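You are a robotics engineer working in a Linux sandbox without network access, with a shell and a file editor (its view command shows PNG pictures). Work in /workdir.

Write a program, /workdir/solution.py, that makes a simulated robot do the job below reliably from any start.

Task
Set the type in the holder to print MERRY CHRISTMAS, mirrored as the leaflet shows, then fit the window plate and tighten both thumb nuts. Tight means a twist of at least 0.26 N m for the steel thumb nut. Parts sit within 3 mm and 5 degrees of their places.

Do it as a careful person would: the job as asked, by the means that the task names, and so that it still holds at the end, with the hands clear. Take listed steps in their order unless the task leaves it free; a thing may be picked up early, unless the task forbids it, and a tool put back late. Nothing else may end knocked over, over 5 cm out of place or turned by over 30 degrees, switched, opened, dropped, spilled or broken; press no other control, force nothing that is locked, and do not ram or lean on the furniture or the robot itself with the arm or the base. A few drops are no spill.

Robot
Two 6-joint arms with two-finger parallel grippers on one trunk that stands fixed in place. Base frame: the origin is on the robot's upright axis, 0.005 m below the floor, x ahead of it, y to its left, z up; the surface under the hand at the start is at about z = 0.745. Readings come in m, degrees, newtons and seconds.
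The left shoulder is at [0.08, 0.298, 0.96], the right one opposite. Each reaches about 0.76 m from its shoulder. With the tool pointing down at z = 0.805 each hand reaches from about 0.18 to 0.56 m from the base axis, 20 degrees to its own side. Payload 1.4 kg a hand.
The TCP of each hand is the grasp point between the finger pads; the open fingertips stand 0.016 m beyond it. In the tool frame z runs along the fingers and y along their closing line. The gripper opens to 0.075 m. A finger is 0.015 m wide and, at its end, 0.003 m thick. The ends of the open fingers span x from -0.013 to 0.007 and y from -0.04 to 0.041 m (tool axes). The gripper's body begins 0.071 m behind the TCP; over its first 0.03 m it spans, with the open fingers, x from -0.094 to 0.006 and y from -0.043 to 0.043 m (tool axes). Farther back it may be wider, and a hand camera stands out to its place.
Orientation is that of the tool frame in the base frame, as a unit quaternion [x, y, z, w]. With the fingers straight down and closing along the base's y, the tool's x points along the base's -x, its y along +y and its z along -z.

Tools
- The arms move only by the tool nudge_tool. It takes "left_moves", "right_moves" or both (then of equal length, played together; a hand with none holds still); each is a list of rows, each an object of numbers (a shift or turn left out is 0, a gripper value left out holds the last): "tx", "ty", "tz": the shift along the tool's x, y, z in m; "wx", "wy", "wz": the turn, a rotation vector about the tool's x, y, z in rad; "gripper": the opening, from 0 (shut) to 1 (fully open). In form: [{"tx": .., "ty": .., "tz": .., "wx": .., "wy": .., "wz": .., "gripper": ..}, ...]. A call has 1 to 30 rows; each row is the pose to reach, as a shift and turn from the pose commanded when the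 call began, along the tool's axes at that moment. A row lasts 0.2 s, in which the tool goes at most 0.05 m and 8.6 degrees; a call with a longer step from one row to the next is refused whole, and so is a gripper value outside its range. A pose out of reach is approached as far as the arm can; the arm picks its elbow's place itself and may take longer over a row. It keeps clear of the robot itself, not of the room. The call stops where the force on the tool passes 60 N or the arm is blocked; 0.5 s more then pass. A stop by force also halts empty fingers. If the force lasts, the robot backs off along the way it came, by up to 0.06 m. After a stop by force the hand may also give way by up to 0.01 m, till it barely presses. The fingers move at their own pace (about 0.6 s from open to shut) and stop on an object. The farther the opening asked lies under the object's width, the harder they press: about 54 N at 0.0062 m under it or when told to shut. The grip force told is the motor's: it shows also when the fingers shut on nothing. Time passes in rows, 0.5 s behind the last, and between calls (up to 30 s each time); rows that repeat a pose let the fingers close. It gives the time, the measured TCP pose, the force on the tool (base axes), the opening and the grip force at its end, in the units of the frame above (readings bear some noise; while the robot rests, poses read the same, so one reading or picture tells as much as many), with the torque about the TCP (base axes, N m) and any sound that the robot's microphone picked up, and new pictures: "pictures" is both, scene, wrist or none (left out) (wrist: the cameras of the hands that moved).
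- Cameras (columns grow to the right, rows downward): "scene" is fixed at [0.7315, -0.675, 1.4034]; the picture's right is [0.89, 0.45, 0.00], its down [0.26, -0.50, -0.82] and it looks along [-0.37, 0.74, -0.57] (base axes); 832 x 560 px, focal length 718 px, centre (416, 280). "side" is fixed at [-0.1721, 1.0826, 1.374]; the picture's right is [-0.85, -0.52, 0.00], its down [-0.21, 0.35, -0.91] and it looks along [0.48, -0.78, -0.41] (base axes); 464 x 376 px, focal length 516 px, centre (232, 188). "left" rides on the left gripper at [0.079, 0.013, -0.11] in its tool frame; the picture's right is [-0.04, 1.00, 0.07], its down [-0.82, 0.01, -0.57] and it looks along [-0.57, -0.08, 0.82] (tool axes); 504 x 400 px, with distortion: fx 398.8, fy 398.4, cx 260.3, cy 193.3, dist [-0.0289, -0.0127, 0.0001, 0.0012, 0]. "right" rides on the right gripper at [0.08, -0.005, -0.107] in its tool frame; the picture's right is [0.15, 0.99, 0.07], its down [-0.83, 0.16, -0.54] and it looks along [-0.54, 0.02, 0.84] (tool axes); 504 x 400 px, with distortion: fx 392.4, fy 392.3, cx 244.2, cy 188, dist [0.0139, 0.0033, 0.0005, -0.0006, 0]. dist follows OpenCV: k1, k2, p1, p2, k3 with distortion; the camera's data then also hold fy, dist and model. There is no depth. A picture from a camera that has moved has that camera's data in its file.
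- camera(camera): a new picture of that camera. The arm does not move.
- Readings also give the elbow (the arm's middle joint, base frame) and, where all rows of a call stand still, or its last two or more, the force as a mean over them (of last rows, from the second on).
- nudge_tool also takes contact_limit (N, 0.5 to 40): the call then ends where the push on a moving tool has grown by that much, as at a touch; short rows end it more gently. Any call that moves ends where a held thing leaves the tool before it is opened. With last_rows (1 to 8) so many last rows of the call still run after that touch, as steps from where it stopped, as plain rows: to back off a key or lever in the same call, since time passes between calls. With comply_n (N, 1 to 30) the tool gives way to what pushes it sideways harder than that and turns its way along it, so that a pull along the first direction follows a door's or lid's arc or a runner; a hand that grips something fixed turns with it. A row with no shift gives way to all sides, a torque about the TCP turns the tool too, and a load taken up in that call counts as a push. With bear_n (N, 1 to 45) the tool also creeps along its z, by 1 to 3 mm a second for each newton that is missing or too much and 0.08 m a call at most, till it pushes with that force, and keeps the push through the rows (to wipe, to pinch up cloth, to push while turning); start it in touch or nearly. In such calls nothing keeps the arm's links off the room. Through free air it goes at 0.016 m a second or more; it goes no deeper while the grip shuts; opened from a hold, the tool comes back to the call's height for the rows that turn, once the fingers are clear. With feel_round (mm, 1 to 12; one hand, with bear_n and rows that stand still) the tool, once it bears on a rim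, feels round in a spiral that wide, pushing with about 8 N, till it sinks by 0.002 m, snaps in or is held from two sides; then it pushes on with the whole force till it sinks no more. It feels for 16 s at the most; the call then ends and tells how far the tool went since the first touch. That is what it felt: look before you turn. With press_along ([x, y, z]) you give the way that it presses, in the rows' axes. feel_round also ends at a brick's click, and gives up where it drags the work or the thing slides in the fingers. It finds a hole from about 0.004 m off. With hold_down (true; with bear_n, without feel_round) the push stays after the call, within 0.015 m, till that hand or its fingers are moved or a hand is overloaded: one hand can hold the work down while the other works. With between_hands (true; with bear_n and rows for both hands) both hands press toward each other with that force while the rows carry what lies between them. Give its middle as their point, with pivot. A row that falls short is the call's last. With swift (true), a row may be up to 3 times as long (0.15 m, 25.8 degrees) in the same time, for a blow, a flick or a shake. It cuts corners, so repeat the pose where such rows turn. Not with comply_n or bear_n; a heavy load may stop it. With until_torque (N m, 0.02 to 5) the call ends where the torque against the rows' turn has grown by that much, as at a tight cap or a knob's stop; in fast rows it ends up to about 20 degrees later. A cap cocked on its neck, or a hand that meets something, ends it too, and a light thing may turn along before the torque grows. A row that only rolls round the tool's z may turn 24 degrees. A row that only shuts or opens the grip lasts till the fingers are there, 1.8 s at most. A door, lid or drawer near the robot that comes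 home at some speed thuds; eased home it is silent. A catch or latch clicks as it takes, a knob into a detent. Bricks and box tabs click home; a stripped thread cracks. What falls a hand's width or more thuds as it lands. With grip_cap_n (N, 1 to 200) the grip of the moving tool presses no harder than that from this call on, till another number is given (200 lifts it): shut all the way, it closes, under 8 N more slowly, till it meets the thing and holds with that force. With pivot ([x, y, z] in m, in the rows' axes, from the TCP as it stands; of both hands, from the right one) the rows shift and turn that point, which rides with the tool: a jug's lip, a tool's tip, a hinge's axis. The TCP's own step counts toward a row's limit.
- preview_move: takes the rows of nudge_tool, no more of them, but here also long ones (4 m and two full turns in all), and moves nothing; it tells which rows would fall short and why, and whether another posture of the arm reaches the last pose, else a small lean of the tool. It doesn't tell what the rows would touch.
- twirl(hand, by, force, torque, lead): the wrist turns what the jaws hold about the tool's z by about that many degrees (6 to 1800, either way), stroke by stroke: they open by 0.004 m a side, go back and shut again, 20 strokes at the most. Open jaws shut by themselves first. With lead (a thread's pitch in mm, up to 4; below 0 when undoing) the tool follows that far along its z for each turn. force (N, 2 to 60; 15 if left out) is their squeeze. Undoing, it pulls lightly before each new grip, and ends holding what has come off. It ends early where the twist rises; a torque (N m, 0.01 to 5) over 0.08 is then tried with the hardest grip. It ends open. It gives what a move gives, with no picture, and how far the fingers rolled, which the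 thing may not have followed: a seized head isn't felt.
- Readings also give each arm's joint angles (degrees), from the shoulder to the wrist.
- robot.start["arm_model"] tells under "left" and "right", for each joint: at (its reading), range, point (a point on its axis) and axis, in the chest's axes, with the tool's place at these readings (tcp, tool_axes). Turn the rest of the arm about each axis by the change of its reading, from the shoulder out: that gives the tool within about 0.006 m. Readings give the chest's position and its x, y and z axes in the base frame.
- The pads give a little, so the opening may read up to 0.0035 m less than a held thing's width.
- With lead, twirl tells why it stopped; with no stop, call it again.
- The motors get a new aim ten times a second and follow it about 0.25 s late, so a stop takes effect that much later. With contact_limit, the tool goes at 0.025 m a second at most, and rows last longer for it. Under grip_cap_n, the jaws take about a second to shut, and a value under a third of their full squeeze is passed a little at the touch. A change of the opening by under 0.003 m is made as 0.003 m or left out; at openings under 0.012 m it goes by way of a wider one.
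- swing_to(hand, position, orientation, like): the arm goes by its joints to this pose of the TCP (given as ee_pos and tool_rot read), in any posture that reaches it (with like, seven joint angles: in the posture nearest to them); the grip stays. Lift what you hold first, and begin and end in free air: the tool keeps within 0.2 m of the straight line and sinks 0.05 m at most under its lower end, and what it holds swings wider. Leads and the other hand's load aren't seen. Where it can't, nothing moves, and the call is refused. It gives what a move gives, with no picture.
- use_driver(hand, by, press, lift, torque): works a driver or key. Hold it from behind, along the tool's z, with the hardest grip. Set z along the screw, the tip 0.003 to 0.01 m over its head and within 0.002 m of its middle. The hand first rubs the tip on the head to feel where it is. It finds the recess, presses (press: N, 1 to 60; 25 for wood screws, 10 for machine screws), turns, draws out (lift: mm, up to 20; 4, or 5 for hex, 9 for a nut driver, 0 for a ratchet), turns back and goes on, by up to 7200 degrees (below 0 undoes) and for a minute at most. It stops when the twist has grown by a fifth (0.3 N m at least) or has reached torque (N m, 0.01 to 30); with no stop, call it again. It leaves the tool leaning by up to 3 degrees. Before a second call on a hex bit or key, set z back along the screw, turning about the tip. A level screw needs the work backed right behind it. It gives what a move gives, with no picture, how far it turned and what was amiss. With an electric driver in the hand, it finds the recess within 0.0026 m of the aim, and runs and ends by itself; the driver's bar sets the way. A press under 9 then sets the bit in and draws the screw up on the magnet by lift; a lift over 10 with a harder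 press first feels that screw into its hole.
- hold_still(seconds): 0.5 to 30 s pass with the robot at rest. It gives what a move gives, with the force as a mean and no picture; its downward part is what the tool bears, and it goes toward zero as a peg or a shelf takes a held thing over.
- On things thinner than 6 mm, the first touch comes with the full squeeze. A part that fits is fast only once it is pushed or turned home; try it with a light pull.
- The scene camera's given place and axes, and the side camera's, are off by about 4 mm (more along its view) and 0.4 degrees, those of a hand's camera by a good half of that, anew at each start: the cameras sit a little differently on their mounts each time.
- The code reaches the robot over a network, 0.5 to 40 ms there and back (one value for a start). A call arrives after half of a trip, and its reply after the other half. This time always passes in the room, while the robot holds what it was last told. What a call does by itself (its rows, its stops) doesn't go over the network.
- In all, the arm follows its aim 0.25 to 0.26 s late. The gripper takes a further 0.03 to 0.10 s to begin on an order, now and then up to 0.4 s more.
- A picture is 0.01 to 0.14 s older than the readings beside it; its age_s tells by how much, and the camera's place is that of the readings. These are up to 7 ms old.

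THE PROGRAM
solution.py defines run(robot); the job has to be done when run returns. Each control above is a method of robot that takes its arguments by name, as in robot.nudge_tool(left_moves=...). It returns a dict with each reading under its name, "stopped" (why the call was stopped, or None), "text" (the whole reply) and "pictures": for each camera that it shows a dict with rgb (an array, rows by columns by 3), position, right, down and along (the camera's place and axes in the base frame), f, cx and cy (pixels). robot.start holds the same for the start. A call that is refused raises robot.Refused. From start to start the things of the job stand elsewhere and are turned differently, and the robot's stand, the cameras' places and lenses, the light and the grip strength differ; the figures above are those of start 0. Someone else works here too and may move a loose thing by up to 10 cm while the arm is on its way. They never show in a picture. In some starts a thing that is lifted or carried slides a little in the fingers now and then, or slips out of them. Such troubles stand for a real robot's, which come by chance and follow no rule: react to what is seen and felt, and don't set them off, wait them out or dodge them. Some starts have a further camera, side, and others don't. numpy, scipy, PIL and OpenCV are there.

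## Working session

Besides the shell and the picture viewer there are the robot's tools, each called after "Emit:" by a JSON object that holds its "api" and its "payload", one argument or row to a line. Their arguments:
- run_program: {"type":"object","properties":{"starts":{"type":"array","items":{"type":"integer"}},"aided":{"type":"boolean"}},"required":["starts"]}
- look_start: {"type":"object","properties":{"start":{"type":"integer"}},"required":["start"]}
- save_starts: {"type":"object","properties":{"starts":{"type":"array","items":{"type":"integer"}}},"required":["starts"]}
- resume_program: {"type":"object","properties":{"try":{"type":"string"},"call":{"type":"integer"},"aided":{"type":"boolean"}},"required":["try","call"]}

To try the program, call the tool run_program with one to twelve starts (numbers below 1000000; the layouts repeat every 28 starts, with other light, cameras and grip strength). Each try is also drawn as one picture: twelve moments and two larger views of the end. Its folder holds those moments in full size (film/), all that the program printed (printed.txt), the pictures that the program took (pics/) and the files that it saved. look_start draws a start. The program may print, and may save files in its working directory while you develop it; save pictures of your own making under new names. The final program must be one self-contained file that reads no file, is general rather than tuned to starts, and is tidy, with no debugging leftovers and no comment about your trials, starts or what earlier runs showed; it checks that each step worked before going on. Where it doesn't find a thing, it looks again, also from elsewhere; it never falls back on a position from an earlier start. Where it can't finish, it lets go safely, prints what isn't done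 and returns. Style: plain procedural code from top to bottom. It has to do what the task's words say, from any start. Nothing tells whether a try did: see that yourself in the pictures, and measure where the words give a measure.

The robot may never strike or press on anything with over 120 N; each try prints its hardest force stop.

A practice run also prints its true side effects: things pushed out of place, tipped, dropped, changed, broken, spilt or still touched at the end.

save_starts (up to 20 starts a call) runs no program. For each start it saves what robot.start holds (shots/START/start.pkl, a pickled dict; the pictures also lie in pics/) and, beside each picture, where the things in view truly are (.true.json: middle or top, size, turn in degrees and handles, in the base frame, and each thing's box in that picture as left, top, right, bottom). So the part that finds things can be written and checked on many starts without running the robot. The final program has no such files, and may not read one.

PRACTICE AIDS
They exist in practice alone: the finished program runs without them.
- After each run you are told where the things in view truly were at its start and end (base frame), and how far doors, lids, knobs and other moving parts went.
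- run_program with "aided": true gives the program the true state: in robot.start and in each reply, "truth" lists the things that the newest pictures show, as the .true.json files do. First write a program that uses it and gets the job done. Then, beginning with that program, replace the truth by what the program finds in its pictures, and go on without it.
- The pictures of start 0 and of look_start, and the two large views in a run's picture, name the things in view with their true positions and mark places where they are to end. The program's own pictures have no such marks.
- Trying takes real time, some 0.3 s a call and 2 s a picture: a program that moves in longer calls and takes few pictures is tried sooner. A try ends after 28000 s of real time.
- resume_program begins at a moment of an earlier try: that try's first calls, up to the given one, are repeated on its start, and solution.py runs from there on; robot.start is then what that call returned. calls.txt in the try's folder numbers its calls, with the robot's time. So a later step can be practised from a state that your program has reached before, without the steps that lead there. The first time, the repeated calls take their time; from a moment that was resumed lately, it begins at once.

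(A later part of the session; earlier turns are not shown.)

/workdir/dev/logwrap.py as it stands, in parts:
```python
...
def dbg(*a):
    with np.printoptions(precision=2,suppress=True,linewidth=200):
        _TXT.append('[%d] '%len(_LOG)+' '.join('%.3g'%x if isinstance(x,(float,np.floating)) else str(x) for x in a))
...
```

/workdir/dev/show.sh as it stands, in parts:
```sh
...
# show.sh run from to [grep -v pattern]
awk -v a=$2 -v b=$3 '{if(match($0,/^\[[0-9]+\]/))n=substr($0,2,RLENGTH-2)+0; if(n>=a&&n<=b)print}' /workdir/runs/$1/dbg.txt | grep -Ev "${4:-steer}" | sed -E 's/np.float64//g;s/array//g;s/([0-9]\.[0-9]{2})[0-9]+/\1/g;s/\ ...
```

```bash
cd /workdir && for s in 1 4 6 8 9 11 16 23; do echo "== $s: $(grep -E 'MARK (survey|near|type|plate|started|down|nuts|tightened)' runs/021_start$s/dbg.txt | sed 's/MARK //' | tr -d '[' | tr ']\n' ': ' | sed 's/: /:/g')  shifts $(grep -c SHIFT runs/021_start$s/dbg.txt) unseat $(grep -c UNSEAT runs/021_start$s/dbg.txt)"; grep -E "STOP|SAID|REFUS" runs/021_start$s/dbg.txt | cut -c1-200| head -5; done
```

```text
== 1: 147:survey 281:near 883:type 951:plate 1071:plate 1209:plate   shifts 21 unseat 1
[56] SAID nudge_tool {'right hand out of reach, approached as far as the arm can': "row 9 (row 9: the arm would meet the robot's body; short by 0.007 m and 3.0 degrees)"}
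== 4: 139:survey 299:near 1803:type 1901:plate 2069:started 2078:down 2114:started 2123:down 2123:nuts 2252:tightened 2264:tightened   shifts 3 unseat 0
[67] SAID nudge_tool {'right hand out of reach, approached as far as the arm can': "row 5 (row 5: the arm would meet the robot's body; short by 0.008 m and 1.0 degrees)"}
[70] SAID nudge_tool {'right hand out of reach, approached as far as the arm can': "row 2 (row 2: the arm would meet the robot's body; short by 0.003 m and 3.0 degrees)"}
[73] SAID nudge_tool {'right hand out of reach, approached as far as the arm can': "row 11 (row 11: the arm would meet the robot's body; short by 0.008 m and 7.0 degrees)"}
[76] SAID nudge_tool {'right hand out of reach, approached as far as the arm can': "row 3 (row 3: the arm would meet the robot's body; short by 0.013 m and 9.0 degrees)"}
[79] SAID nudge_tool {'right hand out of reach, approached as far as the arm can': "row 2 (row 2: the arm would meet the robot's body; short by 0.006 m and 4.0 degrees)"}
== 6: 154:survey 294:near 910:type 956:plate 1015:plate 1465:started 1563:down   shifts 5 unseat 0
[68] SAID nudge_tool {'right hand out of reach, approached as far as the arm can': "row 8 (row 8: the arm would meet the robot's body; short by 0.007 m and 2.0 degrees)"}
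[1553] STOPPED stopped in row 11 (right hand): the held thing left the tool; the commanded pose is now the measured one
[1553] SAID nudge_tool {'stopped in row 11 (right hand)': 'the held thing left the tool; the commanded pose is now the measured one'}
== 8: 131:survey 234:near   shifts 0 unseat 2
== 9: 130:survey 243:near 707:type 741:plate 805:plate 825:plate 873:plate 928:plate   shifts 0 unseat 2
[750] STOPPED stopped in row 14 (left hand): the held thing left the tool; the commanded pose is now the measured one
[750] SAID nudge_tool {'stopped in row 14 (left hand)': 'the held thing left the tool; the commanded pose is now the measured one'}
[833] STOPPED stopped in row 7 (right hand): the held thing left the tool; the commanded pose is now the measured one
[833] SAID nudge_tool {'stopped in row 7 (right hand)': 'the held thing left the tool; the commanded pose is now the measured one'}
[843] SAID nudge_tool {'right hand out of reach, approached as far as the arm can': "row 7 (row 7: the arm would meet the robot's body; short by 0.003 m and 1.0 degrees)"}
== 11: 122:survey 196:near   shifts 6 unseat 1
== 16: 121:survey 206:near   shifts 0 unseat 0
[451] SAID nudge_tool {'left hand out of reach, approached as far as the arm can': "row 12 (row 12: the arm would meet the robot's body; short by 0.01 m and 0.0 degrees)"}
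[454] SAID nudge_tool {'left hand out of reach, approached as far as the arm can': "row 2 (row 2: the arm would meet the robot's body; short by 0.006 m and 0.0 degrees)"}
[456] SAID nudge_tool {'left hand out of reach, approached as far as the arm can': "row 2 (row 2: the arm would meet the robot's body; short by 0.004 m and 0.0 degrees)"}
[458] SAID nudge_tool {'left hand out of reach, approached as far as the arm can': "row 3 (row 3: the arm would meet the robot's body; short by 0.007 m and 1.0 degrees)"}
[460] SAID nudge_tool {'left hand out of reach, approached as far as the arm can': "row 1 (row 1: the arm would meet the robot's body; short by 0.012 m and 1.0 degrees)"}
== 23: 154:survey 343:near 1947:type 2016:plate 2051:plate 2082:plate 2100:plate 2118:plate 2136:plate 2154:plate 2172:plate 2190:plate 2208:plate 2226:plate   shifts 45 unseat 0
[63] SAID nudge_tool {'right hand out of reach, approached as far as the arm can': "row 6 (row 6: the arm would meet the robot's body; short by 0.005 m and 4.0 degrees)"}
[64] REFUSED swing_to it found no way there; nothing moved
```

```bash
cd /workdir && cat > dev/g.sh <<'E'
#!/bin/bash
# g.sh run from to pattern [width]
awk -v a=$2 -v b=$3 '{if(match($0,/^\[[0-9]+\]/))n=substr($0,2,RLENGTH-2)+0; if(n>=a&&n<=b)print}' /workdir/runs/$1/dbg.txt | grep -E "$4" | sed -E 's/np.float64//g;s/array//g;s/([1-9][0-9]*\.[0-9])[0-9]+/\1/g;s/([0-9]{3})\.[0-9]*/\1/g;s/(0\.[0-9]{2})[0-9]+/\1/g;s/\[ +/[/g;s/ +\]/]/g' | tr -s ' ' | cut -c1-${5:-160}
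E
chmod +x dev/g.sh; dev/g.sh 021_start11 100 506 "TAKE|IN WAY|UNSEAT|SHIFT|again|inspected|slid"; dev/g.sh 021_start11 775 884 "busy|inspected|standing"
```

```text
[115] inspected [704 -212 760] ('nut', None, (0.79))
[122] inspected [576 160 760] ('nut', None, (0.84))
[122] IN WAY ['I', 'A', 'R'] [0.43 0. 0.77]
[122] TAKE block I [404 -39.1 761] left 0.15 to [360 420 740] lean 5
[136] IN WAY ['A', 'R'] [0.43 0. 0.77]
[136] TAKE block A [396 108 761] left 0.27 to [280 160 740] lean 0.26
[149] IN WAY ['R'] [0.43 0. 0.77]
[149] TAKE block R [441 145 761] left 0.05 to [320 500 740] lean 0.20
[163] IN WAY [] [0.43 0. 0.77]
[196] MARK slid
[196] TAKE block * [295 -51.4 753] left 0.10 to [452 -51.3 760] lean 20.1
[224] TAKE block S [340 211 753] left 0.24 to [407 66.0 760] lean 19.9
[251] TAKE block A [279 159 754] right 0.09 to [407 48.9 760] lean 19.1
[279] TAKE block M [486 168 761] left 0.36 to [450 -34.0 760] lean 20
[309] TAKE block * [470 -286 761] right 0.37 to [447 50.4 761] lean 20.1
[351] TAKE block E [500 282 761] left 0.67 to [448 -16.1 761] lean 20.1
[379] TAKE block Y [271 -104 754] left 2.1 to [446 32.8 761] lean 15.4
[406] TAKE block R [319 500 752] left 0.11 to [447 16.8 761] lean 19
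[433] SHIFT (0, 2) -1.2 2.2
[446] SHIFT (0, 2) 0.47 2.2
[459] SHIFT (0, 2) 0.84 2.2
[473] SHIFT (0, 2) 0.61 2.2
[486] UNSEATED (0, 0) 0.39 [0.55 0.67 -0.02]
[494] again [447 -52.6 760] None
[505] TAKE block C [529 -335 761] right 0.35 to [280 -440 740] lean 0.56
[837] busy [0.33 0.33 0.29 0.14 0.12 0.11 0.1]
[837] standing 1.4 ('R', (0.54))
[837] standing 0 None
[837] standing 0.97 ('I', (0.19))
[837] standing 0 None
[837] standing 0 None
[837] standing 0 None
[837] standing 0 None
[837] busy [0.33 0.29 0.14 0.12 0.11 0.1]
[837] standing 0 None
[837] standing 0.97 ('I', (0.19))
[837] standing 0 None
[837] standing 0 None
[837] standing 0 None
[837] standing 0 None
[837] busy [0.33 0.29 0.14 0.12 0.11 0.1]
[843] standing 0 None
[843] inspected [576 160 760] ('nut', None, (0.83))
[853] standing 0.95 ('I', (0.18))
[853] inspected [700 -212 760] ('nut', None, (0.77))
[860] standing 0.91 ('I', (0.16))
[860] inspected [800 -216 760] None
[867] standing 0 None
[867] inspected [396 -348 760] None
[877] standing 0 None
[877] inspected [380 332 760] None
[884] standing 0.93 ('I', (0.15))
[884] inspected [788 216 760] None
```

```bash
cd /workdir && dev/g.sh 021_start8 100 1006 "TAKE block R|IN WAY|UNSEAT|SHIFT|gain|AGAIN|inspected|slid|busy" | head -40
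```

```text
[113] busy [0.54 0.51 0.51 0.51 0.51 0.48 0.47 0.47 0.45 0.45 0.45 0.43 0.42 0.41 0.41 0.38 0.35 0.32 0.12 0.1 0.09 0.08]
[113] busy [0.38 0.32 0.12 0.1 0.09 0.09 0.08 0.08]
[113] busy [0.38 0.32 0.12 0.1 0.09 0.09 0.08 0.08]
[122] inspected [688 -272 760] ('nut', None, (0.84))
[131] inspected [684 140 760] ('nut', None, (0.79))
[131] IN WAY ['*', 'R', 'T', 'S'] [0.37 0. 0.76]
[144] IN WAY ['R', 'T', 'S'] [0.37 0. 0.76]
[144] TAKE block R [466 75.1 761] left 0.00 to [400 420 740] lean 0.10
[158] IN WAY ['T', 'S'] [0.37 0. 0.76]
[172] IN WAY ['S'] [0.37 0. 0.76]
[187] IN WAY [] [0.37 0. 0.76]
[234] MARK slid
[359] TAKE block R [400 421 753] left 0.11 to [373 19.4 754] lean 19.1
[384] UNSEATED (0, 6) 0.39 [-0.98 0.46 0.]
[392] again [373 52.0 760] None
[402] busy []
[402] busy []
[402] busy []
[510] UNSEATED (0, 0) 0.40 [0.41 0.16 -0.]
[518] again [366 -50.9 760] None
[531] busy []
[531] busy []
[531] busy []
[557] TAKE block R [536 272 761] left 0.09 to [325 -32.2 753] lean 19.9
[698] IN WAY [] [0.37 0. 0.76]
[727] MARK slid
[727] FIND ALL AGAIN
[805] busy [0.52 0.36 0.28 0.11 0.1 0.1 0.09 0.08]
[805] busy [0.36 0.28 0.11 0.1 0.1 0.09 0.08]
[805] busy [0.36 0.28 0.11 0.1 0.1 0.09 0.08]
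[812] inspected [684 136 760] ('nut', None, (0.79))
[820] inspected [692 -280 760] ('nut', None, (0.84))
[828] inspected [448 296 760] None
[837] inspected [628 -124 760] None
[845] inspected [832 172 760] ('block', None, (0.44))
[852] inspected [732 272 760] None
[861] inspected [412 -356 760] None
[861] FIND ALL AGAIN
[936] busy [0.53 0.32 0.28 0.11 0.1 0.09 0.09 0.09]
[936] busy [0.32 0.28 0.11 0.1 0.09 0.09 0.09]
```

```bash
cd /workdir && dev/g.sh 021_start4 299 1803 "TAKE|IN WAY|UNSEAT|SHIFT|gain|AGAIN|inspected|slid" | awk '{printf "%s\n",$0}' | head -50; dev/g.sh 021_start16 206 1000 "TAKE|IN WAY|UNSEAT|SHIFT|gain|AGAIN|inspected|slid|SEATED" | head -30
```

```text
[299] MARK slid
[299] TAKE block * [438 -359 761] right 0.04 to [389 46.8 753] lean 19.7
[326] TAKE block * [299 -340 752] right 0.11 to [364 -55.6 754] lean 19.6
[351] TAKE block M [562 -353 761] right 0.07 to [366 -37.2 754] lean 20.1
[375] TAKE block S [406 -271 761] right 0.30 to [345 76.2 754] lean 20.1
[398] TAKE block Y [282 -234 754] right 0.43 to [378 33.3 754] lean 20.2
[423] TAKE block R [379 -420 751] right 0.06 to [373 16.2 754] lean 19.8
[448] TAKE block C [617 262 761] left 1.5 to [312 -60.6 754] lean 20.1
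[473] TAKE block H [279 -441 753] right 0.08 to [315 -44.4 753] lean 20
[499] TAKE block R [336 -499 753] right 0.07 to [317 -26.0 754] lean 19.8
[524] TAKE block I [360 401 755] left 0.13 to [320 -8.8 754] lean 18.8
[551] TAKE block E [588 252 761] left 0.82 to [440 340 740] lean 30
[566] TAKE block E [441 340 754] left 0.19 to [361 -20.6 753] lean 20
[590] TAKE block R [322 -196 753] right 0.24 to [320 -300 740] lean 0.03
[604] TAKE block R [319 -300 753] right 0.06 to [364 -4.0 753] lean 19.6
[631] TAKE block A [712 134 761] left 2.2 to [420 440 740] lean 56
[651] again [420 440 760] ('block', None, (0.65), ([0.43, 0.44, 0.75]))
[651] TAKE block None [681 -279 748] right 2.7 to [422 186 748] lean 53
[667] again [682 -280 760] ('block', None, (0.61), ([0.68, -0.28, 0.75]))
[667] TAKE block None [432 443 748] left 0.34 to [422 213 748] lean 0.08
[682] TAKE block None [421 198 748] right 1.2 to [280 -440 741] lean 40
[707] again [280 -439 760] ('block', 'A', (0.67), ([0.28, -0.44, 0.75]))
[707] TAKE block A [279 -440 753] right 0.14 to [333 58.5 755] lean 19.9
[736] TAKE block M [379 280 753] left 0.19 to [329 41.0 754] lean 20
[764] TAKE block T [522 254 761] left 0.42 to [325 23.2 753] lean 20
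[788] TAKE block None [684 -282 748] right 1.9 to [382 186 748] lean 50
[804] again [685 -283 760] ('block', None, (0.62), ([0.69, -0.28, 0.75]))
[804] TAKE block None [687 -284 748] right 1.1 to [382 186 748] lean 50
[819] again [687 -283 760] ('block', None, (0.61), ([0.69, -0.28, 0.75]))
[819] TAKE block None [686 -284 748] right 1.1 to [382 186 748] lean 50
[835] again [688 -283 760] ('block', None, (0.61), ([0.69, -0.29, 0.75]))
[835] TAKE block None [688 -285 748] right 1.1 to [382 186 748] lean 50
[851] again [689 -285 760] ('block', None, (0.62), ([0.69, -0.29, 0.75]))
[851] TAKE block None [689 -286 748] right 1.0 to [302 -213 748] lean 45
[867] again [690 -285 760] ('block', None, (0.63), ([0.69, -0.29, 0.75]))
[867] TAKE block None [688 -286 748] right 1.0 to [302 -213 748] lean 45
[883] again [690 -286 760] ('block', None, (0.62), ([0.69, -0.29, 0.75]))
[883] TAKE block None [689 -286 748] right 1.0 to [302 -213 748] lean 45
[898] again [691 -284 760] ('block', None, (0.61), ([0.69, -0.29, 0.75]))
[898] TAKE block None [690 -287 748] right 1.0 to [302 -213 748] lean 45
[912] again [692 -286 760] ('block', None, (0.62), ([0.69, -0.29, 0.75]))
[912] TAKE block None [690 -287 748] right 1.0 to [302 -213 748] lean 45
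[926] again [692 -287 760] ('block', None, (0.62), ([0.69, -0.29, 0.75]))
[926] TAKE block None [691 -288 748] right 1.1 to [302 -213 748] lean 45
[940] again [693 -286 760] ('block', None, (0.60), ([0.69, -0.29, 0.75]))
[940] TAKE block None [692 -287 748] right 1.1 to [302 -213 748] lean 45
[954] again [693 -287 760] ('block', None, (0.62), ([0.69, -0.29, 0.75]))
[954] TAKE block None [691 -288 748] right 1.1 to [302 -213 748] lean 45
[969] again [693 -287 760] ('block', None, (0.63), ([0.69, -0.29, 0.75]))
[969] TAKE block None [693 -288 748] right 1.1 to [302 -213 748] lean 45
[206] MARK slid
[206] TAKE block S [441 -300 762] right 0.05 to [414 76.0 761] lean 19.7
[229] SEATED (1, 8) [-1.0 -0.13 -0.22 -0.23 -0.33 0.03]
[233] TAKE block * [300 28.6 754] right 0.10 to [453 51.8 763] lean 20.1
[256] SEATED (0, 6) [0.19 0.21 -0.32 -0.33 -0.11 -0.01]
[260] TAKE block C [463 244 762] left 0.12 to [391 -69.8 762] lean 20.1
[282] SEATED (1, 0) [-1.3 -0.35 -0.76 -0.33 0.36 0.26]
[286] TAKE block H [640 280 762] left 0.99 to [394 -52.1 761] lean 25.2
[309] SEATED (1, 1) [-1.5 -0.31 -0.04 -0.22 -0.47 0.19]
[313] TAKE block R [366 99.4 754] right 0.19 to [397 -33.4 762] lean 20
[335] SEATED (1, 2) [0.58 -0.21 0.4 -0.34 0.01 0.18]
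[339] TAKE block I [339 -317 762] right 0.43 to [399 -14.7 763] lean 20.1
[360] SEATED (1, 3) [2.2 -0.17 0.63 -0.17 0.2 0.42]
[364] TAKE block * [256 192 754] left 2.2 to [437 -57.1 762] lean 15.2
[389] SEATED (0, 0) [-1.6 0.4 0.88 -0.03 0.2 0.18]
[393] TAKE block M [290 85.6 754] right 0.18 to [439 -39.4 761] lean 20
[418] SEATED (0, 1) [-0.1 0.51 0.67 -0.47 0.38 0.19]
[422] TAKE block E [322 -219 754] right 0.12 to [442 -20.7 762] lean 20.8
[444] SEATED (0, 2) [1.6 -0.01 0.47 0.16 -0.11 0.31]
[448] TAKE block Y [234 -126 754] left 0.47 to [320 180 740] lean 5
[474] again [232 -127 760] ('block', 'Y', (0.68), ([0.23, -0.13, 0.75]))
[474] TAKE block Y [232 -126 754] left 0.46 to [320 180 740] lean 5
[501] again [232 -127 760] ('block', 'Y', (0.67), ([0.23, -0.13, 0.76]))
[501] TAKE block Y [232 -126 755] left 0.47 to [320 180 740] lean 5
[528] again [232 -127 760] ('block', 'Y', (0.68), ([0.23, -0.13, 0.76]))
[528] TAKE block Y [232 -126 755] left 0.46 to [320 180 740] lean 5
[555] again [232 -127 760] ('block', 'Y', (0.68), ([0.23, -0.13, 0.75]))
[555] TAKE block Y [232 -126 754] left 0.47 to [320 180 740] lean 5
[582] again [233 -127 760] ('block', 'Y', (0.68), ([0.23, -0.13, 0.75]))
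[582] TAKE block Y [233 -126 754] left 0.47 to [320 180 740] lean 5
```

```bash
cd /workdir && dev/g.sh 021_start4 851 867 . ; dev/g.sh 021_start4 631 651 . ; cd dev; cat pics.py; python pics.py 021_start4 /tmp/a.png 4 0.8 631-645 851-867
```

```text
[851] standing 0.99 ('T', (0.22))
[851] nut 0.25
[851] lying [0.29 0.62 0.41]
[851] again [689 -285 760] ('block', None, (0.62), ([0.69, -0.29, 0.75]))
[851] MARK shunted
[851] TAKE block None [689 -286 748] right 1.0 to [302 -213 748] lean 45
[853] confirm block 0.57 [1.5 0.96 -1.7 0.47 -0.16 0.71]
[855] steer [1.0 0.99 1.2 0.06 -0.26 0.06]
[856] steer [1.0 -0.27 1.1 -0.26 -0.14 -0.2]
[857] steer [-0.04 0.09 0.73 -0.24 0.09 0.01]
[858] gripped 24.5 19
[867] standing 0.99 ('T', (0.21))
[867] nut 0.23
[867] lying [0.29 0.64 0.41]
[867] again [690 -285 760] ('block', None, (0.63), ([0.69, -0.29, 0.75]))
[867] MARK shunted
[867] TAKE block None [688 -286 748] right 1.0 to [302 -213 748] lean 45
[631] sight 0.68 [1.0 -0.92 0.28 0.42 0.12 0.22]
[631] type * 0.2 0.4 0 0.55; M 0.6 0.1 -0 0.65; E 0.5 -0.0 -0 0.76; R -1.3 -0.1 1 0.74; R -2.2 0.2 -1 0.71; Y -1.5 0.1 1 0.64; * -1.1 0.4 -2 0.52; C 0.1 -0.2 0 
[631] MARK set
[631] TAKE block A [712 134 761] left 2.2 to [420 440 740] lean 56
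[634] confirm block 0.52 [6.3 8.5 1.2 0.94 1.4 1.0]
[636] steer [-0.83 0.79 -0.35 -0.04 0.22 0.07]
[637] gripped 18.7 21.8
[640] held 0.48 [1.2 -0.34 -5.6 0.01 4.5 0.05]
[644] confirm block 0.31 [5.6 -3.3 5.6 0.03 1.8 -8.3]
[651] standing 0.98 ('I', (0.24))
[651] nut 0.27
[651] lying [0.42 0.66 0.49]
[651] again [420 440 760] ('block', None, (0.65), ([0.43, 0.44, 0.75]))
[651] MARK shunted
[651] TAKE block None [681 -279 748] right 2.7 to [422 186 748] lean 53
"""pics.py run out cols scale call..."""
from lib import *
L=Log(sys.argv[1]);cols,sc=int(sys.argv[3]),float(sys.argv[4]);ims=[]
ids=[]
for a in sys.argv[5:]:
    if '-' in a: lo,hi=map(int,a.split('-'));ids+=[i for i in range(lo,min(hi+1,len(L.calls))) if L.calls[i][0]=='camera']
    else: ids.append(max(i for i in range(int(a)+1) if L.calls[i][0]=='camera'))
for i in ids:
    h,p=L.pic(i);im=cv2.resize(cv2.convertScaleAbs(p['rgb'][...,::-1],alpha=1.25),None,fx=sc,fy=sc,interpolation=cv2.INTER_AREA if sc<1 else cv2.INTER_CUBIC);cv2.putText(im,f'{i} {h}',(3,14),0,0.5,(0,255,255),1);ims.append(im)
H=max(i.shape[0] for i in ims);W=max(i.shape[1] for i in ims);M=np.zeros(((len(ims)+cols-1)//cols*H,cols*W,3),np.uint8)
for k,i in enumerate(ims): M[k//cols*H:k//cols*H+i.shape[0],k%cols*W:k%cols*W+i.shape[1]]=i
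cv2.imwrite(sys.argv[2],M,[cv2.IMWRITE_JPEG_QUALITY,92])
```

View /tmp/a.png

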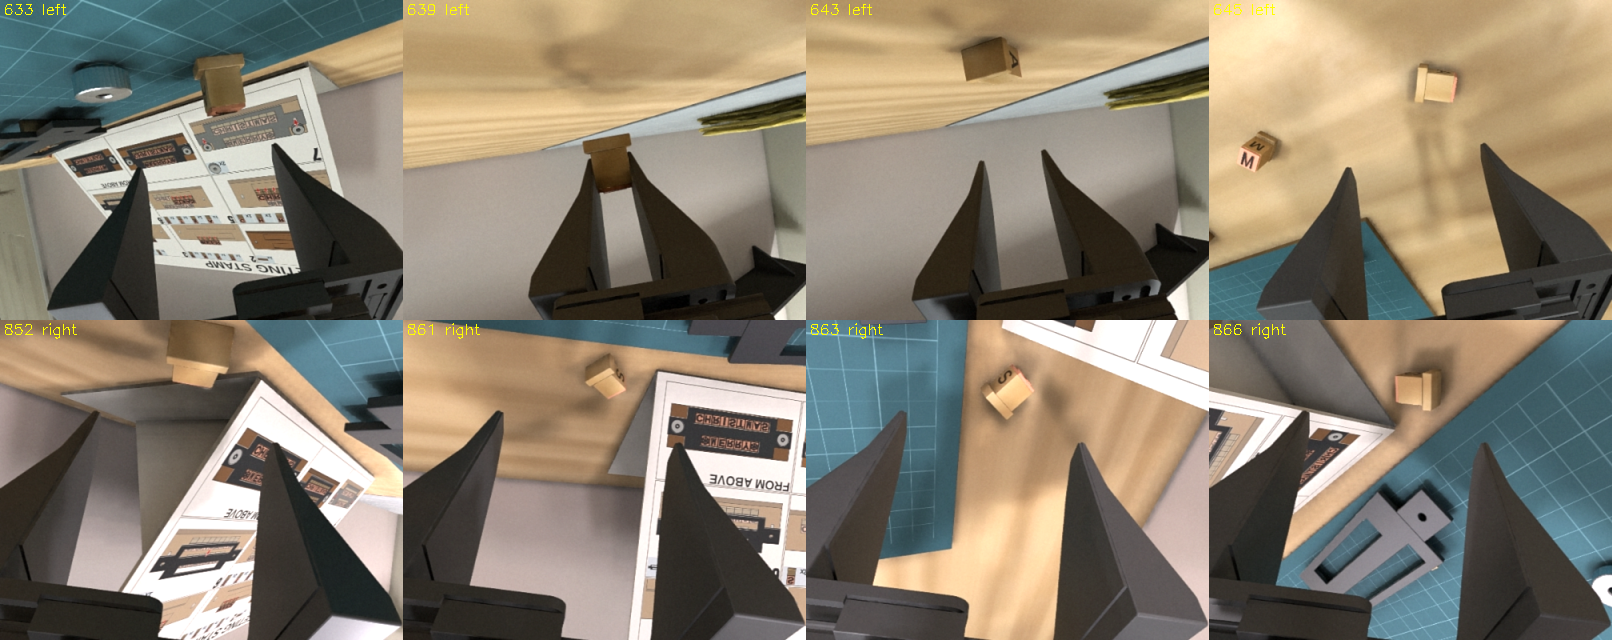

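```bash
cd /workdir && dev/g.sh 021_start23 343 1950 "IN WAY|UNSEAT|SHIFT|gain|AGAIN|inspected|slid" 60 | awk '{printf "%s | ",$0}' | cut -c1-2500; echo; dev/g.sh 021_start23 1940 2100 "  type|TAKE|confirm|held|gripped|sinks|PLATE|SAID" 330
```

```text
[343] MARK slid | [363] again [582 -150 760] ('block', '*', (0.77), ([0.58, -0 | [608] SHIFT (0, 4) 8.2 -2.2 | [622] SHIFT (0, 4) 4.2 -2.2 | [636] SHIFT (0, 4) 1.6 -2.2 | [650] SHIFT (0, 4) 3.4 -2.2 | [664] SHIFT (0, 4) 4.9 -2.2 | [678] IN WAY [] [0.34 0. 0.76] | [709] MARK slid | [709] SHIFT (0, 4) 4.6 -2.2 | [722] SHIFT (0, 4) 3.1 -2.2 | [735] SHIFT (0, 4) 2.4 -2.2 | [748] SHIFT (0, 4) 2.2 -2.2 | [761] SHIFT (0, 4) 1.1 -2.2 | [774] SHIFT (0, 4) 0.94 -2.2 | [787] SHIFT (0, 4) 0.73 -2.2 | [801] SHIFT (0, 4) 0.48 -2.2 | [814] SHIFT (0, 4) 0.14 -2.2 | [828] SHIFT (0, 4) -0.13 -2.2 | [842] SHIFT (0, 2) 0.70 2.2 | [855] SHIFT (0, 2) 0.81 2.2 | [974] SHIFT (0, 2) 0.00 2.2 | [989] SHIFT (0, 2) 0.61 2.2 | [1077] again [380 -340 760] ('block', None, (0.68), ([0.4 ,  | [1529] again [369 192 760] ('block', 'I', (0.66), ([0.36, 0. | [1578] again [360 -440 760] ('block', None, (0.67), ([0.37,  | [1599] again [360 200 760] ('block', 'R', (0.69), ([0.37, 0. | [1599] SHIFT (0, 4) -0.64 -2.2 | [1613] SHIFT (0, 4) -0.73 -2.2 | [1626] SHIFT (0, 4) -0.82 -2.2 | [1691] again [368 194 760] ('block', 'S', (0.72), ([0.37, 0. | [1691] SHIFT (1, 5) 0.96 -2.7 | [1704] SHIFT (1, 5) 0.93 -2.7 | [1717] SHIFT (1, 5) 0.71 -2.7 | [1731] SHIFT (1, 5) 0.50 -2.7 | [1744] SHIFT (1, 5) 0.28 -2.7 | [1757] SHIFT (1, 5) 0.11 -2.7 | [1769] SHIFT (1, 5) -0.06 -2.7 | [1782] SHIFT (1, 5) -0.15 -2.7 | [1795] SHIFT (1, 5) -0.32 -2.7 | [1807] SHIFT (1, 5) -0.48 -2.7 | [1840] again [370 183 760] ('block', 'S', (0.73), ([0.38, 0. | [1889] SHIFT (1, 4) 2.9 0.6 | [1905] SHIFT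 (1, 3) 2.7 0.6 | [1919] SHIFT (1, 3) 2.6 0.6 | [1933] SHIFT (1, 3) 2.3 0.6 | 

[1940] gripped 17.9 18.4
[1947] type * 0.9 -0.1 -0 0.57; M 1.2 0.1 0 0.68; E 1.4 0.1 -0 0.79; R 1.6 -0.2 -1 0.80; R -0.8 -0.2 0 0.79; Y -0.2 -0.4 1 0.74; * -0.2 -0.4 -0 0.56; C 1.0 -0.4 -0 0.81; H 1.4 -0.5 -0 0.76; R 2.1 -0.4 -1 0.77; I 1.8 0.1 -1 0.78; S 2.0 -0.1 -1 0.82; T -1.1 -0.4 -0 0.81; M -1.0 -0.2 0 0.72; A -0.9 -0.5 0 0.72; S -0.3 -0.5 -0 0.80;
[1947] TAKE plate None [644 80.8 757] left 0.55 to [510 120 748] lean 28.6
[1949] confirm plate 0.65 [3.1 -3.0 0.38 0.77 0.13 0.53]
[1954] gripped 14.5 15.7
[1957] held 0.66 [-1.4 -1.4 -0.44 -0.37 0.48 0.5]
[1961] confirm plate 0.72 [1.9 -0.92 -1.3 -0.3 -0.33 0.19]
[1961] TAKE plate None [511 119 748] right 0.35 to [356 -14.7 759] lean 9.8
[1964] confirm plate 0.58 [-0.63 0.97 1.9 0.29 0.27 -0.5]
[1969] gripped 32.7 33.3
[1972] held 0.45 [0.73 -1.0 1.8 -0.31 1.9 -0.59]
[1972] confirm holder 0.44 [2.7 2.3 0.56 0.59 0.21 0.48]
[1979] held 0.51 [-0.11 0.17 2.9 0.17 0.87 -0.43]
[1979] confirm holder 0.47 [1.7 -0.78 0.18 0.04 -0.15 -0.19]
[1980] sinks [0.12 -0.48 1.0]
[1984] sinks [1.4 3.6 6.7]
[1989] sinks [2.1 5.4 6.9]
[1994] sinks [1.8 3.7 7.1]
[1999] sinks [1.5 5.1 7.5]
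[2004] sinks [2.7 4.1 6.6]
[2009] sinks [3.8 6.0 1.1]
[2010] PLATE DOWN [2.4 2.0 4.8 0.09 0.74 0.02]
[2014] PLATE 0.57 [1.7 0.88 10.7 0.12 4.0 -0.96]
[2016] type * 0.9 0.6 0 0.59; M 1.2 0.8 0 0.75; E 1.5 0.7 -0 0.80; R 1.6 0.6 -0 0.82; R -0.8 0.7 0 0.79; Y -0.3 1.0 0 0.70; * -0.5 1.6 -1 0.58; C 0.7 0.5 -0 0.84; H 1.0 0.5 1 0.80; R 1.5 0.4 0 0.78; I 2.2 0.5 0 0.78; S 2.3 0.4 0 0.82; T -1.3 0.5 0 0.82; M -1.3 0.9 0 0.73; A -0.9 1.3 -1 0.78; S -0.8 1.7 -1 0.82;
[2018] type * 0.9 0.5 -0 0.60; M 1.2 0.8 1 0.71; E 1.5 0.8 -0 0.81; R 1.7 0.7 -0 0.80; R -0.7 0.7 0 0.79; Y -0.5 1.1 0 0.73; * -0.4 1.6 -0 0.57; C 0.7 0.5 0 0.82; H 0.9 0.4 -0 0.78; R 1.6 0.5 1 0.78; I 1.6 0.5 -0 0.68; S 2.3 0.5 -0 0.83; T -1.3 0.5 0 0.84; M -1.2 1.0 -0 0.73; A -1.0 1.5 -1 0.77; S -0.9 1.9 -1 0.84;
[2020] type * 0.9 0.5 0 0.58; M 1.2 0.6 0 0.74; E 1.5 0.7 0 0.79; R 1.6 0.6 -0 0.80; R -0.8 0.6 -0 0.78; Y -0.6 1.0 0 0.74; * -0.4 1.5 -1 0.58; C 0.6 0.5 0 0.84; H 0.9 0.4 0 0.79; R 1.4 0.5 0 0.78; I 2.2 0.5 0 0.79; S 2.3 0.5 -0 0.83; T -1.4 0.5 0 0.84; M -1.2 1.0 -0 0.74; A -1.0 1.4 -1 0.78; S -0.8 1.8 -1 0.83;
[2022] type * 0.9 0.5 0 0.58; M 1.2 0.8 1 0.69; E 1.6 0.7 -0 0.80; R 1.7 0.6 -0 0.79; R -0.7 0.7 0 0.79; Y -0.3 1.2 1 0.71; * -0.4 1.6 -1 0.55; C 0.6 0.5 0 0.83; H 0.9 0.5 0 0.78; R 1.4 0.5 0 0.80; I 2.2 0.5 -0 0.78; S 2.3 0.5 -0 0.84; T -1.4 0.5 0 0.82; M -1.3 1.2 -1 0.74; A -1.0 1.5 -1 0.78; S -0.9 1.9 -1 0.84;
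[2024] type * 1.0 0.5 -0 0.60; M 1.2 0.7 0 0.70; E 1.6 0.7 -0 0.81; R 1.7 0.7 -0 0.80; R -0.7 0.6 -0 0.81; Y -0.2 1.0 0 0.70; * -0.4 1.5 -1 0.58; C 0.7 0.6 0 0.83; H 0.9 0.5 1 0.77; R 1.6 0.5 -0 0.79; I 2.3 0.5 -0 0.77; S 2.3 0.5 -0 0.82; T -1.3 0.5 0 0.83; M -1.2 1.1 -0 0.74; A -0.9 1.4 -1 0.78; S -0.9 1.9 -1 0.83;
[2026] type * 1.0 0.5 0 0.59; M 1.3 0.8 0 0.71; E 1.8 0.8 0 0.78; R 1.7 0.6 -0 0.80; R -0.6 0.7 0 0.79; Y -0.1 1.1 1 0.72; * -0.4 1.6 -1 0.56; C 0.8 0.6 0 0.83; H 1.0 0.6 0 0.79; R 1.6 0.6 -0 0.81; I 2.3 0.5 0 0.71; S 2.3 0.6 0 0.83; T -1.3 0.5 -0 0.84; M -1.2 1.0 -1 0.73; A -0.9 1.4 -1 0.78; S -0.9 1.9 -1 0.83;
[2028] type * 0.9 0.5 -0 0.60; M 1.2 0.8 0 0.70; E 1.6 0.7 -0 0.80; R 1.7 0.6 -0 0.80; R -0.7 0.5 -1 0.80; Y -0.3 1.0 0 0.68; * -0.4 1.4 -1 0.58; C 0.7 0.6 0 0.83; H 0.9 0.5 0 0.80; R 1.7 0.6 0 0.74; I 2.3 0.5 -0 0.78; S 2.3 0.5 0 0.82; T -1.4 0.5 -0 0.84; M -1.2 1.0 -0 0.74; A -1.0 1.4 -0 0.78; S -0.8 1.8 -1 0.83;
[2030] type * 1.0 0.5 0 0.60; M 1.3 0.7 0 0.71; E 1.7 0.7 -0 0.79; R 1.8 0.6 0 0.80; R -0.6 0.6 -1 0.78; Y -0.7 1.0 -1 0.70; * -0.3 1.5 -1 0.58; C 0.7 0.5 0 0.82; H 1.0 0.5 -0 0.78; R 1.5 0.6 0 0.80; I 2.3 0.5 -0 0.79; S 2.4 0.6 0 0.83; T -1.3 0.5 -0 0.82; M -1.2 1.2 -0 0.75; A -0.9 1.5 -1 0.77; S -0.8 1.9 -1 0.84;
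[2032] type * 0.8 0.4 0 0.60; M 1.2 0.6 0 0.71; E 1.5 0.7 0 0.80; R 1.7 0.5 -0 0.80; R -0.7 0.6 -0 0.79; Y -0.6 0.9 -0 0.76; * -0.4 1.5 -1 0.55; C 0.6 0.6 0 0.83; H 0.9 0.6 0 0.78; R 1.5 0.6 0 0.79; I 2.2 0.6 -0 0.78; S 2.3 0.6 -0 0.83; T -1.4 0.5 -0 0.84; M -1.2 1.1 -0 0.73; A -1.0 1.4 -1 0.78; S -0.9 1.8 -1 0.84;
[2032] TAKE plate None [362 -18.8 773] left 0.16 to [361 -17.1 761] lean 4.3
[2036] confirm plate 0.61 [-1.0 0.96 -1.2 -0.25 0.16 0.41]
[2040] gripped 32.9 33.3
[2043] held 0.33 [-2.8 -1.0 2.7 -0.19 1.3 0.93]
[2045] held 0.34 [-1.6 -0.8 2.0 -0.57 1.5 0.73]
[2049] confirm plate 0.51 [0.69 0.77 -2.2 0.09 0.02 0.03]
[2051] type * 0.9 0.5 -0 0.55; M 1.3 0.7 0 0.66; E 1.8 0.8 -0 0.80; R 1.7 0.6 -1 0.79; R -0.4 0.8 -0 0.80; Y 0.2 0.8 0 0.74; * 0.1 0.9 0 0.57; C 0.8 0.6 -1 0.81; H 1.1 0.6 0 0.77; R 1.7 0.7 -0 0.77; I 2.3 0.7 0 0.67; S 2.3 0.8 -0 0.81; T -1.2 0.8 -0 0.81; M -1.0 0.9 0 0.71; A -0.6 1.0 -0 0.77; S -0.4 0.9 -0 0.82;
[2053] confirm block 0.68 [-3.3 0.51 2.9 1.7 3.7 -1.0]
[2057] gripped 17.9 18.4
[2064] type * 0.7 0.2 -1 0.50; M 1.2 0.4 0 0.65; E 1.7 0.5 -0 0.78; R 1.6 0.3 -1 0.79; R -0.5 0.5 0 0.77; Y 0.0 0.5 1 0.67; * 0.1 0.5 -1 0.57; C 0.9 0.4 -0 0.81; H 1.1 0.3 -0 0.76; R 1.8 0.5 -1 0.78; I 2.0 0.1 -1 0.78; S 1.9 0.6 -0 0.82; T -1.3 0.5 0 0.81; M -1.0 0.6 -0 0.70; A -0.7 0.6 -0 0.77; S -0.4 0.6 -1 0.80;
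[2064] TAKE plate None [510 360 747] left 0.08 to [358 -17.2 759] lean 0.08
[2066] confirm plate 0.57 [0.65 -2.0 0.3 -0.12 0.76 -0.17]
[2071] gripped 32.9 33.3
[2074] held 0.26 [1.2 1.2 -1.9 0.2 0.97 -0.03]
[2076] held 0.33 [-0.83 1.1 1.9 0.14 0.97 -0.28]
[2080] confirm plate 0.52 [-1.6 -0.57 -1.5 0.05 0.38 -0.01]
[2082] type * 0.6 0.1 -0 0.52; M 1.1 0.3 -0 0.68; E 1.5 0.3 0 0.80; R 1.5 0.2 -0 0.78; R -0.6 0.3 0 0.79; Y -0.0 0.3 1 0.75; * -0.1 0.3 -0 0.56; C 0.7 0.2 -1 0.81; H 0.9 0.2 -0 0.72; R 1.6 0.3 -1 0.75; I 1.9 -0.1 -2 0.76; S 1.7 0.4 0 0.81; T -1.4 0.3 0 0.82; M -1.2 0.4 -0 0.69; A -0.7 0.4 -1 0.77; S -0.5 0.4 -0 0.81;
[2082] TAKE plate None [448 329 748] left 0.08 to [360 -15.9 759] lean 0.38
[2084] confirm plate 0.57 [0.87 -1.3 -0.03 -0.2 0.48 -0.02]
[2089] gripped 32.9 33.3
[2092] held 0.31 [-0.25 0.8 2.2 0.21 1.2 -0.42]
[2094] held 0.38 [-0.56 0.81 3.6 -0.05 1.5 -0.44]
[2098] confirm plate 0.55 [-0.78 0.64 -0.76 -0.13 0.3 0.19]
[2100] type * 0.6 0.1 -1 0.54; M 1.0 0.3 0 0.66; E 1.5 0.4 1 0.79; R 1.4 0.2 -1 0.79; R -0.7 0.2 0 0.79; Y -0.0 0.2 1 0.75; * -0.2 0.2 -0 0.58; C 0.7 0.1 -1 0.81; H 0.9 0.1 -0 0.77; R 1.5 0.2 -0 0.78; I 1.8 -0.1 -1 0.76; S 1.7 0.4 0 0.82; T -1.5 0.3 0 0.83; M -1.2 0.3 -1 0.67; A -0.8 0.3 -0 0.78; S -0.5 0.3 -1 0.80;
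[2100] TAKE plate None [449 330 749] left 0.08 to [360 -15.5 759] lean 0.33
```

```bash
cd /workdir && dev/g.sh 021_start23 585 636 . 200; cd dev; python pics.py 021_start23 /tmp/a.png 3 1 1972 1979 2014 2043 2074 2092
```

```text
[585] gripped 17.7 18.4
[588] held 0.57 [-0.25 -0.93 0.49 0.21 -0.33 -0.75]
[588] confirm holder 0.61 [2.0 -0.18 -0.76 -0. 0.05 -0.33]
[588] steer [-2.5 0.56 -6.6 -0.32 0.4 -1.0]
[589] steer [0.16 5.4 4.7 0.24 -1.4 0.41]
[590] steer [-4.0 5.1 -0.89 0.07 -0.28 0.85]
[591] steer [-4.6 5.0 -1.1 0.05 -0.16 0.89]
[592] steer [-5. 4.7 -1.4 0. -0.09 0.89]
[593] sinks [5.1 5.2 0.78]
[594] sinks [4.4 6.0 1.5]
[595] confirm holder 0.59 [0.14 0.58 -0.46 0.02 0.29 0.15]
[595] steer [-6.1 4.6 -3.0 0.02 0.28 1.1]
[596] steer [-3.5 5.3 1.9 0.26 -0.42 0.86]
[597] steer [-4.7 4.7 -0.7 0.06 -0.06 0.89]
[597] steer [-4.8 4.6 -5.7 0.06 -0.06 0.89]
[598] steer [-4.0 5.5 0.49 0.43 -0.42 0.89]
[599] steer [-4.1 5.4 0.5 0.4 -0.38 0.89]
[599] dipped [15.0 6.1 5.6 8.5 -0.43 -0.87]
[599] steer [-8.8 16.6 0.23 0.4 -0.38 0.89]
[600] steer [-3.7 7.4 0.61 0.13 0.06 1.0]
[601] steer [-4.4 5.6 0.23 -0.26 0.19 0.92]
[601] steer [-4.5 5.6 -3.6 -0.26 0.19 0.92]
[602] steer [-2.9 5.7 -0.85 -0.03 -0.11 0.96]
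[602] down [3.7 1.0 2.7 8.9 -0.03 -0.96]
[604] confirm holder 0.56 [-0.37 2.3 -0.74 0.14 0.13 -0.04]
[604] SEATED (0, 4) [8.4 0.09 0.83 -1.3 -0.83 -1.2]
[608] sight 0.56 [-0.06 -3. 2. -0.21 -0.59 -0.26]
[608] type * 0.9 -0.3 1 0.53; M 1.2 0.1 0 0.70; E 1.0 0.1 -2 0.78; R 8.2 0.6 -1 0.77; Y 3.5 0.4 -1 0.77; * 3.2 -0.2 1 0.52;
[608] MARK set
[608] SHIFT (0, 4) 8.2 -2.2
[610] confirm block 0.74 [0.41 1.3 -2.4 -0.01 1.0 1.8]
[612] steer [-4.6 2.0 -0.28 -0.16 0.01 0.62]
[613] steer [-2.0 4.1 -0.41 -0.75 -1.4 0.56]
[614] steer [-5.1 5.5 -0.1 0.23 -0.25 0.87]
[615] gripped 17.9 18.4
[615] steer [-4.1 10.4 0.15 0.07 -0.77 1.3]
[616] steer [-3.5 6.9 0.08 0.19 -0.1 1.1]
[617] steer [-3.8 6.3 -0.01 0.12 0.03 0.99]
[618] steer [-3.7 6.2 -0. 0.12 0.03 0.97]
[622] sight 0.57 [1.8 -0.24 0.43 -0.04 0.04 -0.23]
[622] type * 1.0 0.4 0 0.55; M 1.3 0.5 -0 0.67; E 1.0 0.4 -1 0.79; R 4.2 0.4 -0 0.77; Y 3.1 0.5 0 0.72; * 3.4 0.5 0 0.49;
[622] SHIFT (0, 4) 4.2 -2.2
[624] confirm block 0.71 [0.92 1.1 -1.8 0. 0.77 1.5]
[626] steer [-4.6 3.0 -0.78 -0.12 0.1 0.75]
[627] steer [-3.9 3.7 -0.41 -0.96 -1.3 0.72]
[628] steer [-5.3 5.4 0.18 0.28 -0.24 0.83]
[629] gripped 17.7 18.4
[629] steer [-4.5 6.1 -0.02 0.04 -0.58 1.2]
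[630] steer [-5.0 6.5 -0.02 0.41 -0.23 1.2]
[631] steer [-4.7 6.3 -0.02 0.43 -0.19 0.99]
[632] steer [-4.1 4.2 -0.68 -1.2 -1.3 0.42]
[636] sight 0.55 [4.0 0.96 -0.28 0.04 -0.09 0.11]
[636] type * 0.6 -0.1 -0 0.52; M 1.1 0.1 0 0.64; E 0.9 0.3 -2 0.78; R 1.6 0.3 -0 0.76; Y 1.1 0.3 1 0.71; * 1.3 -0.0 1 0.51;
[636] SHIFT (0, 4) 1.6 -2.2
```

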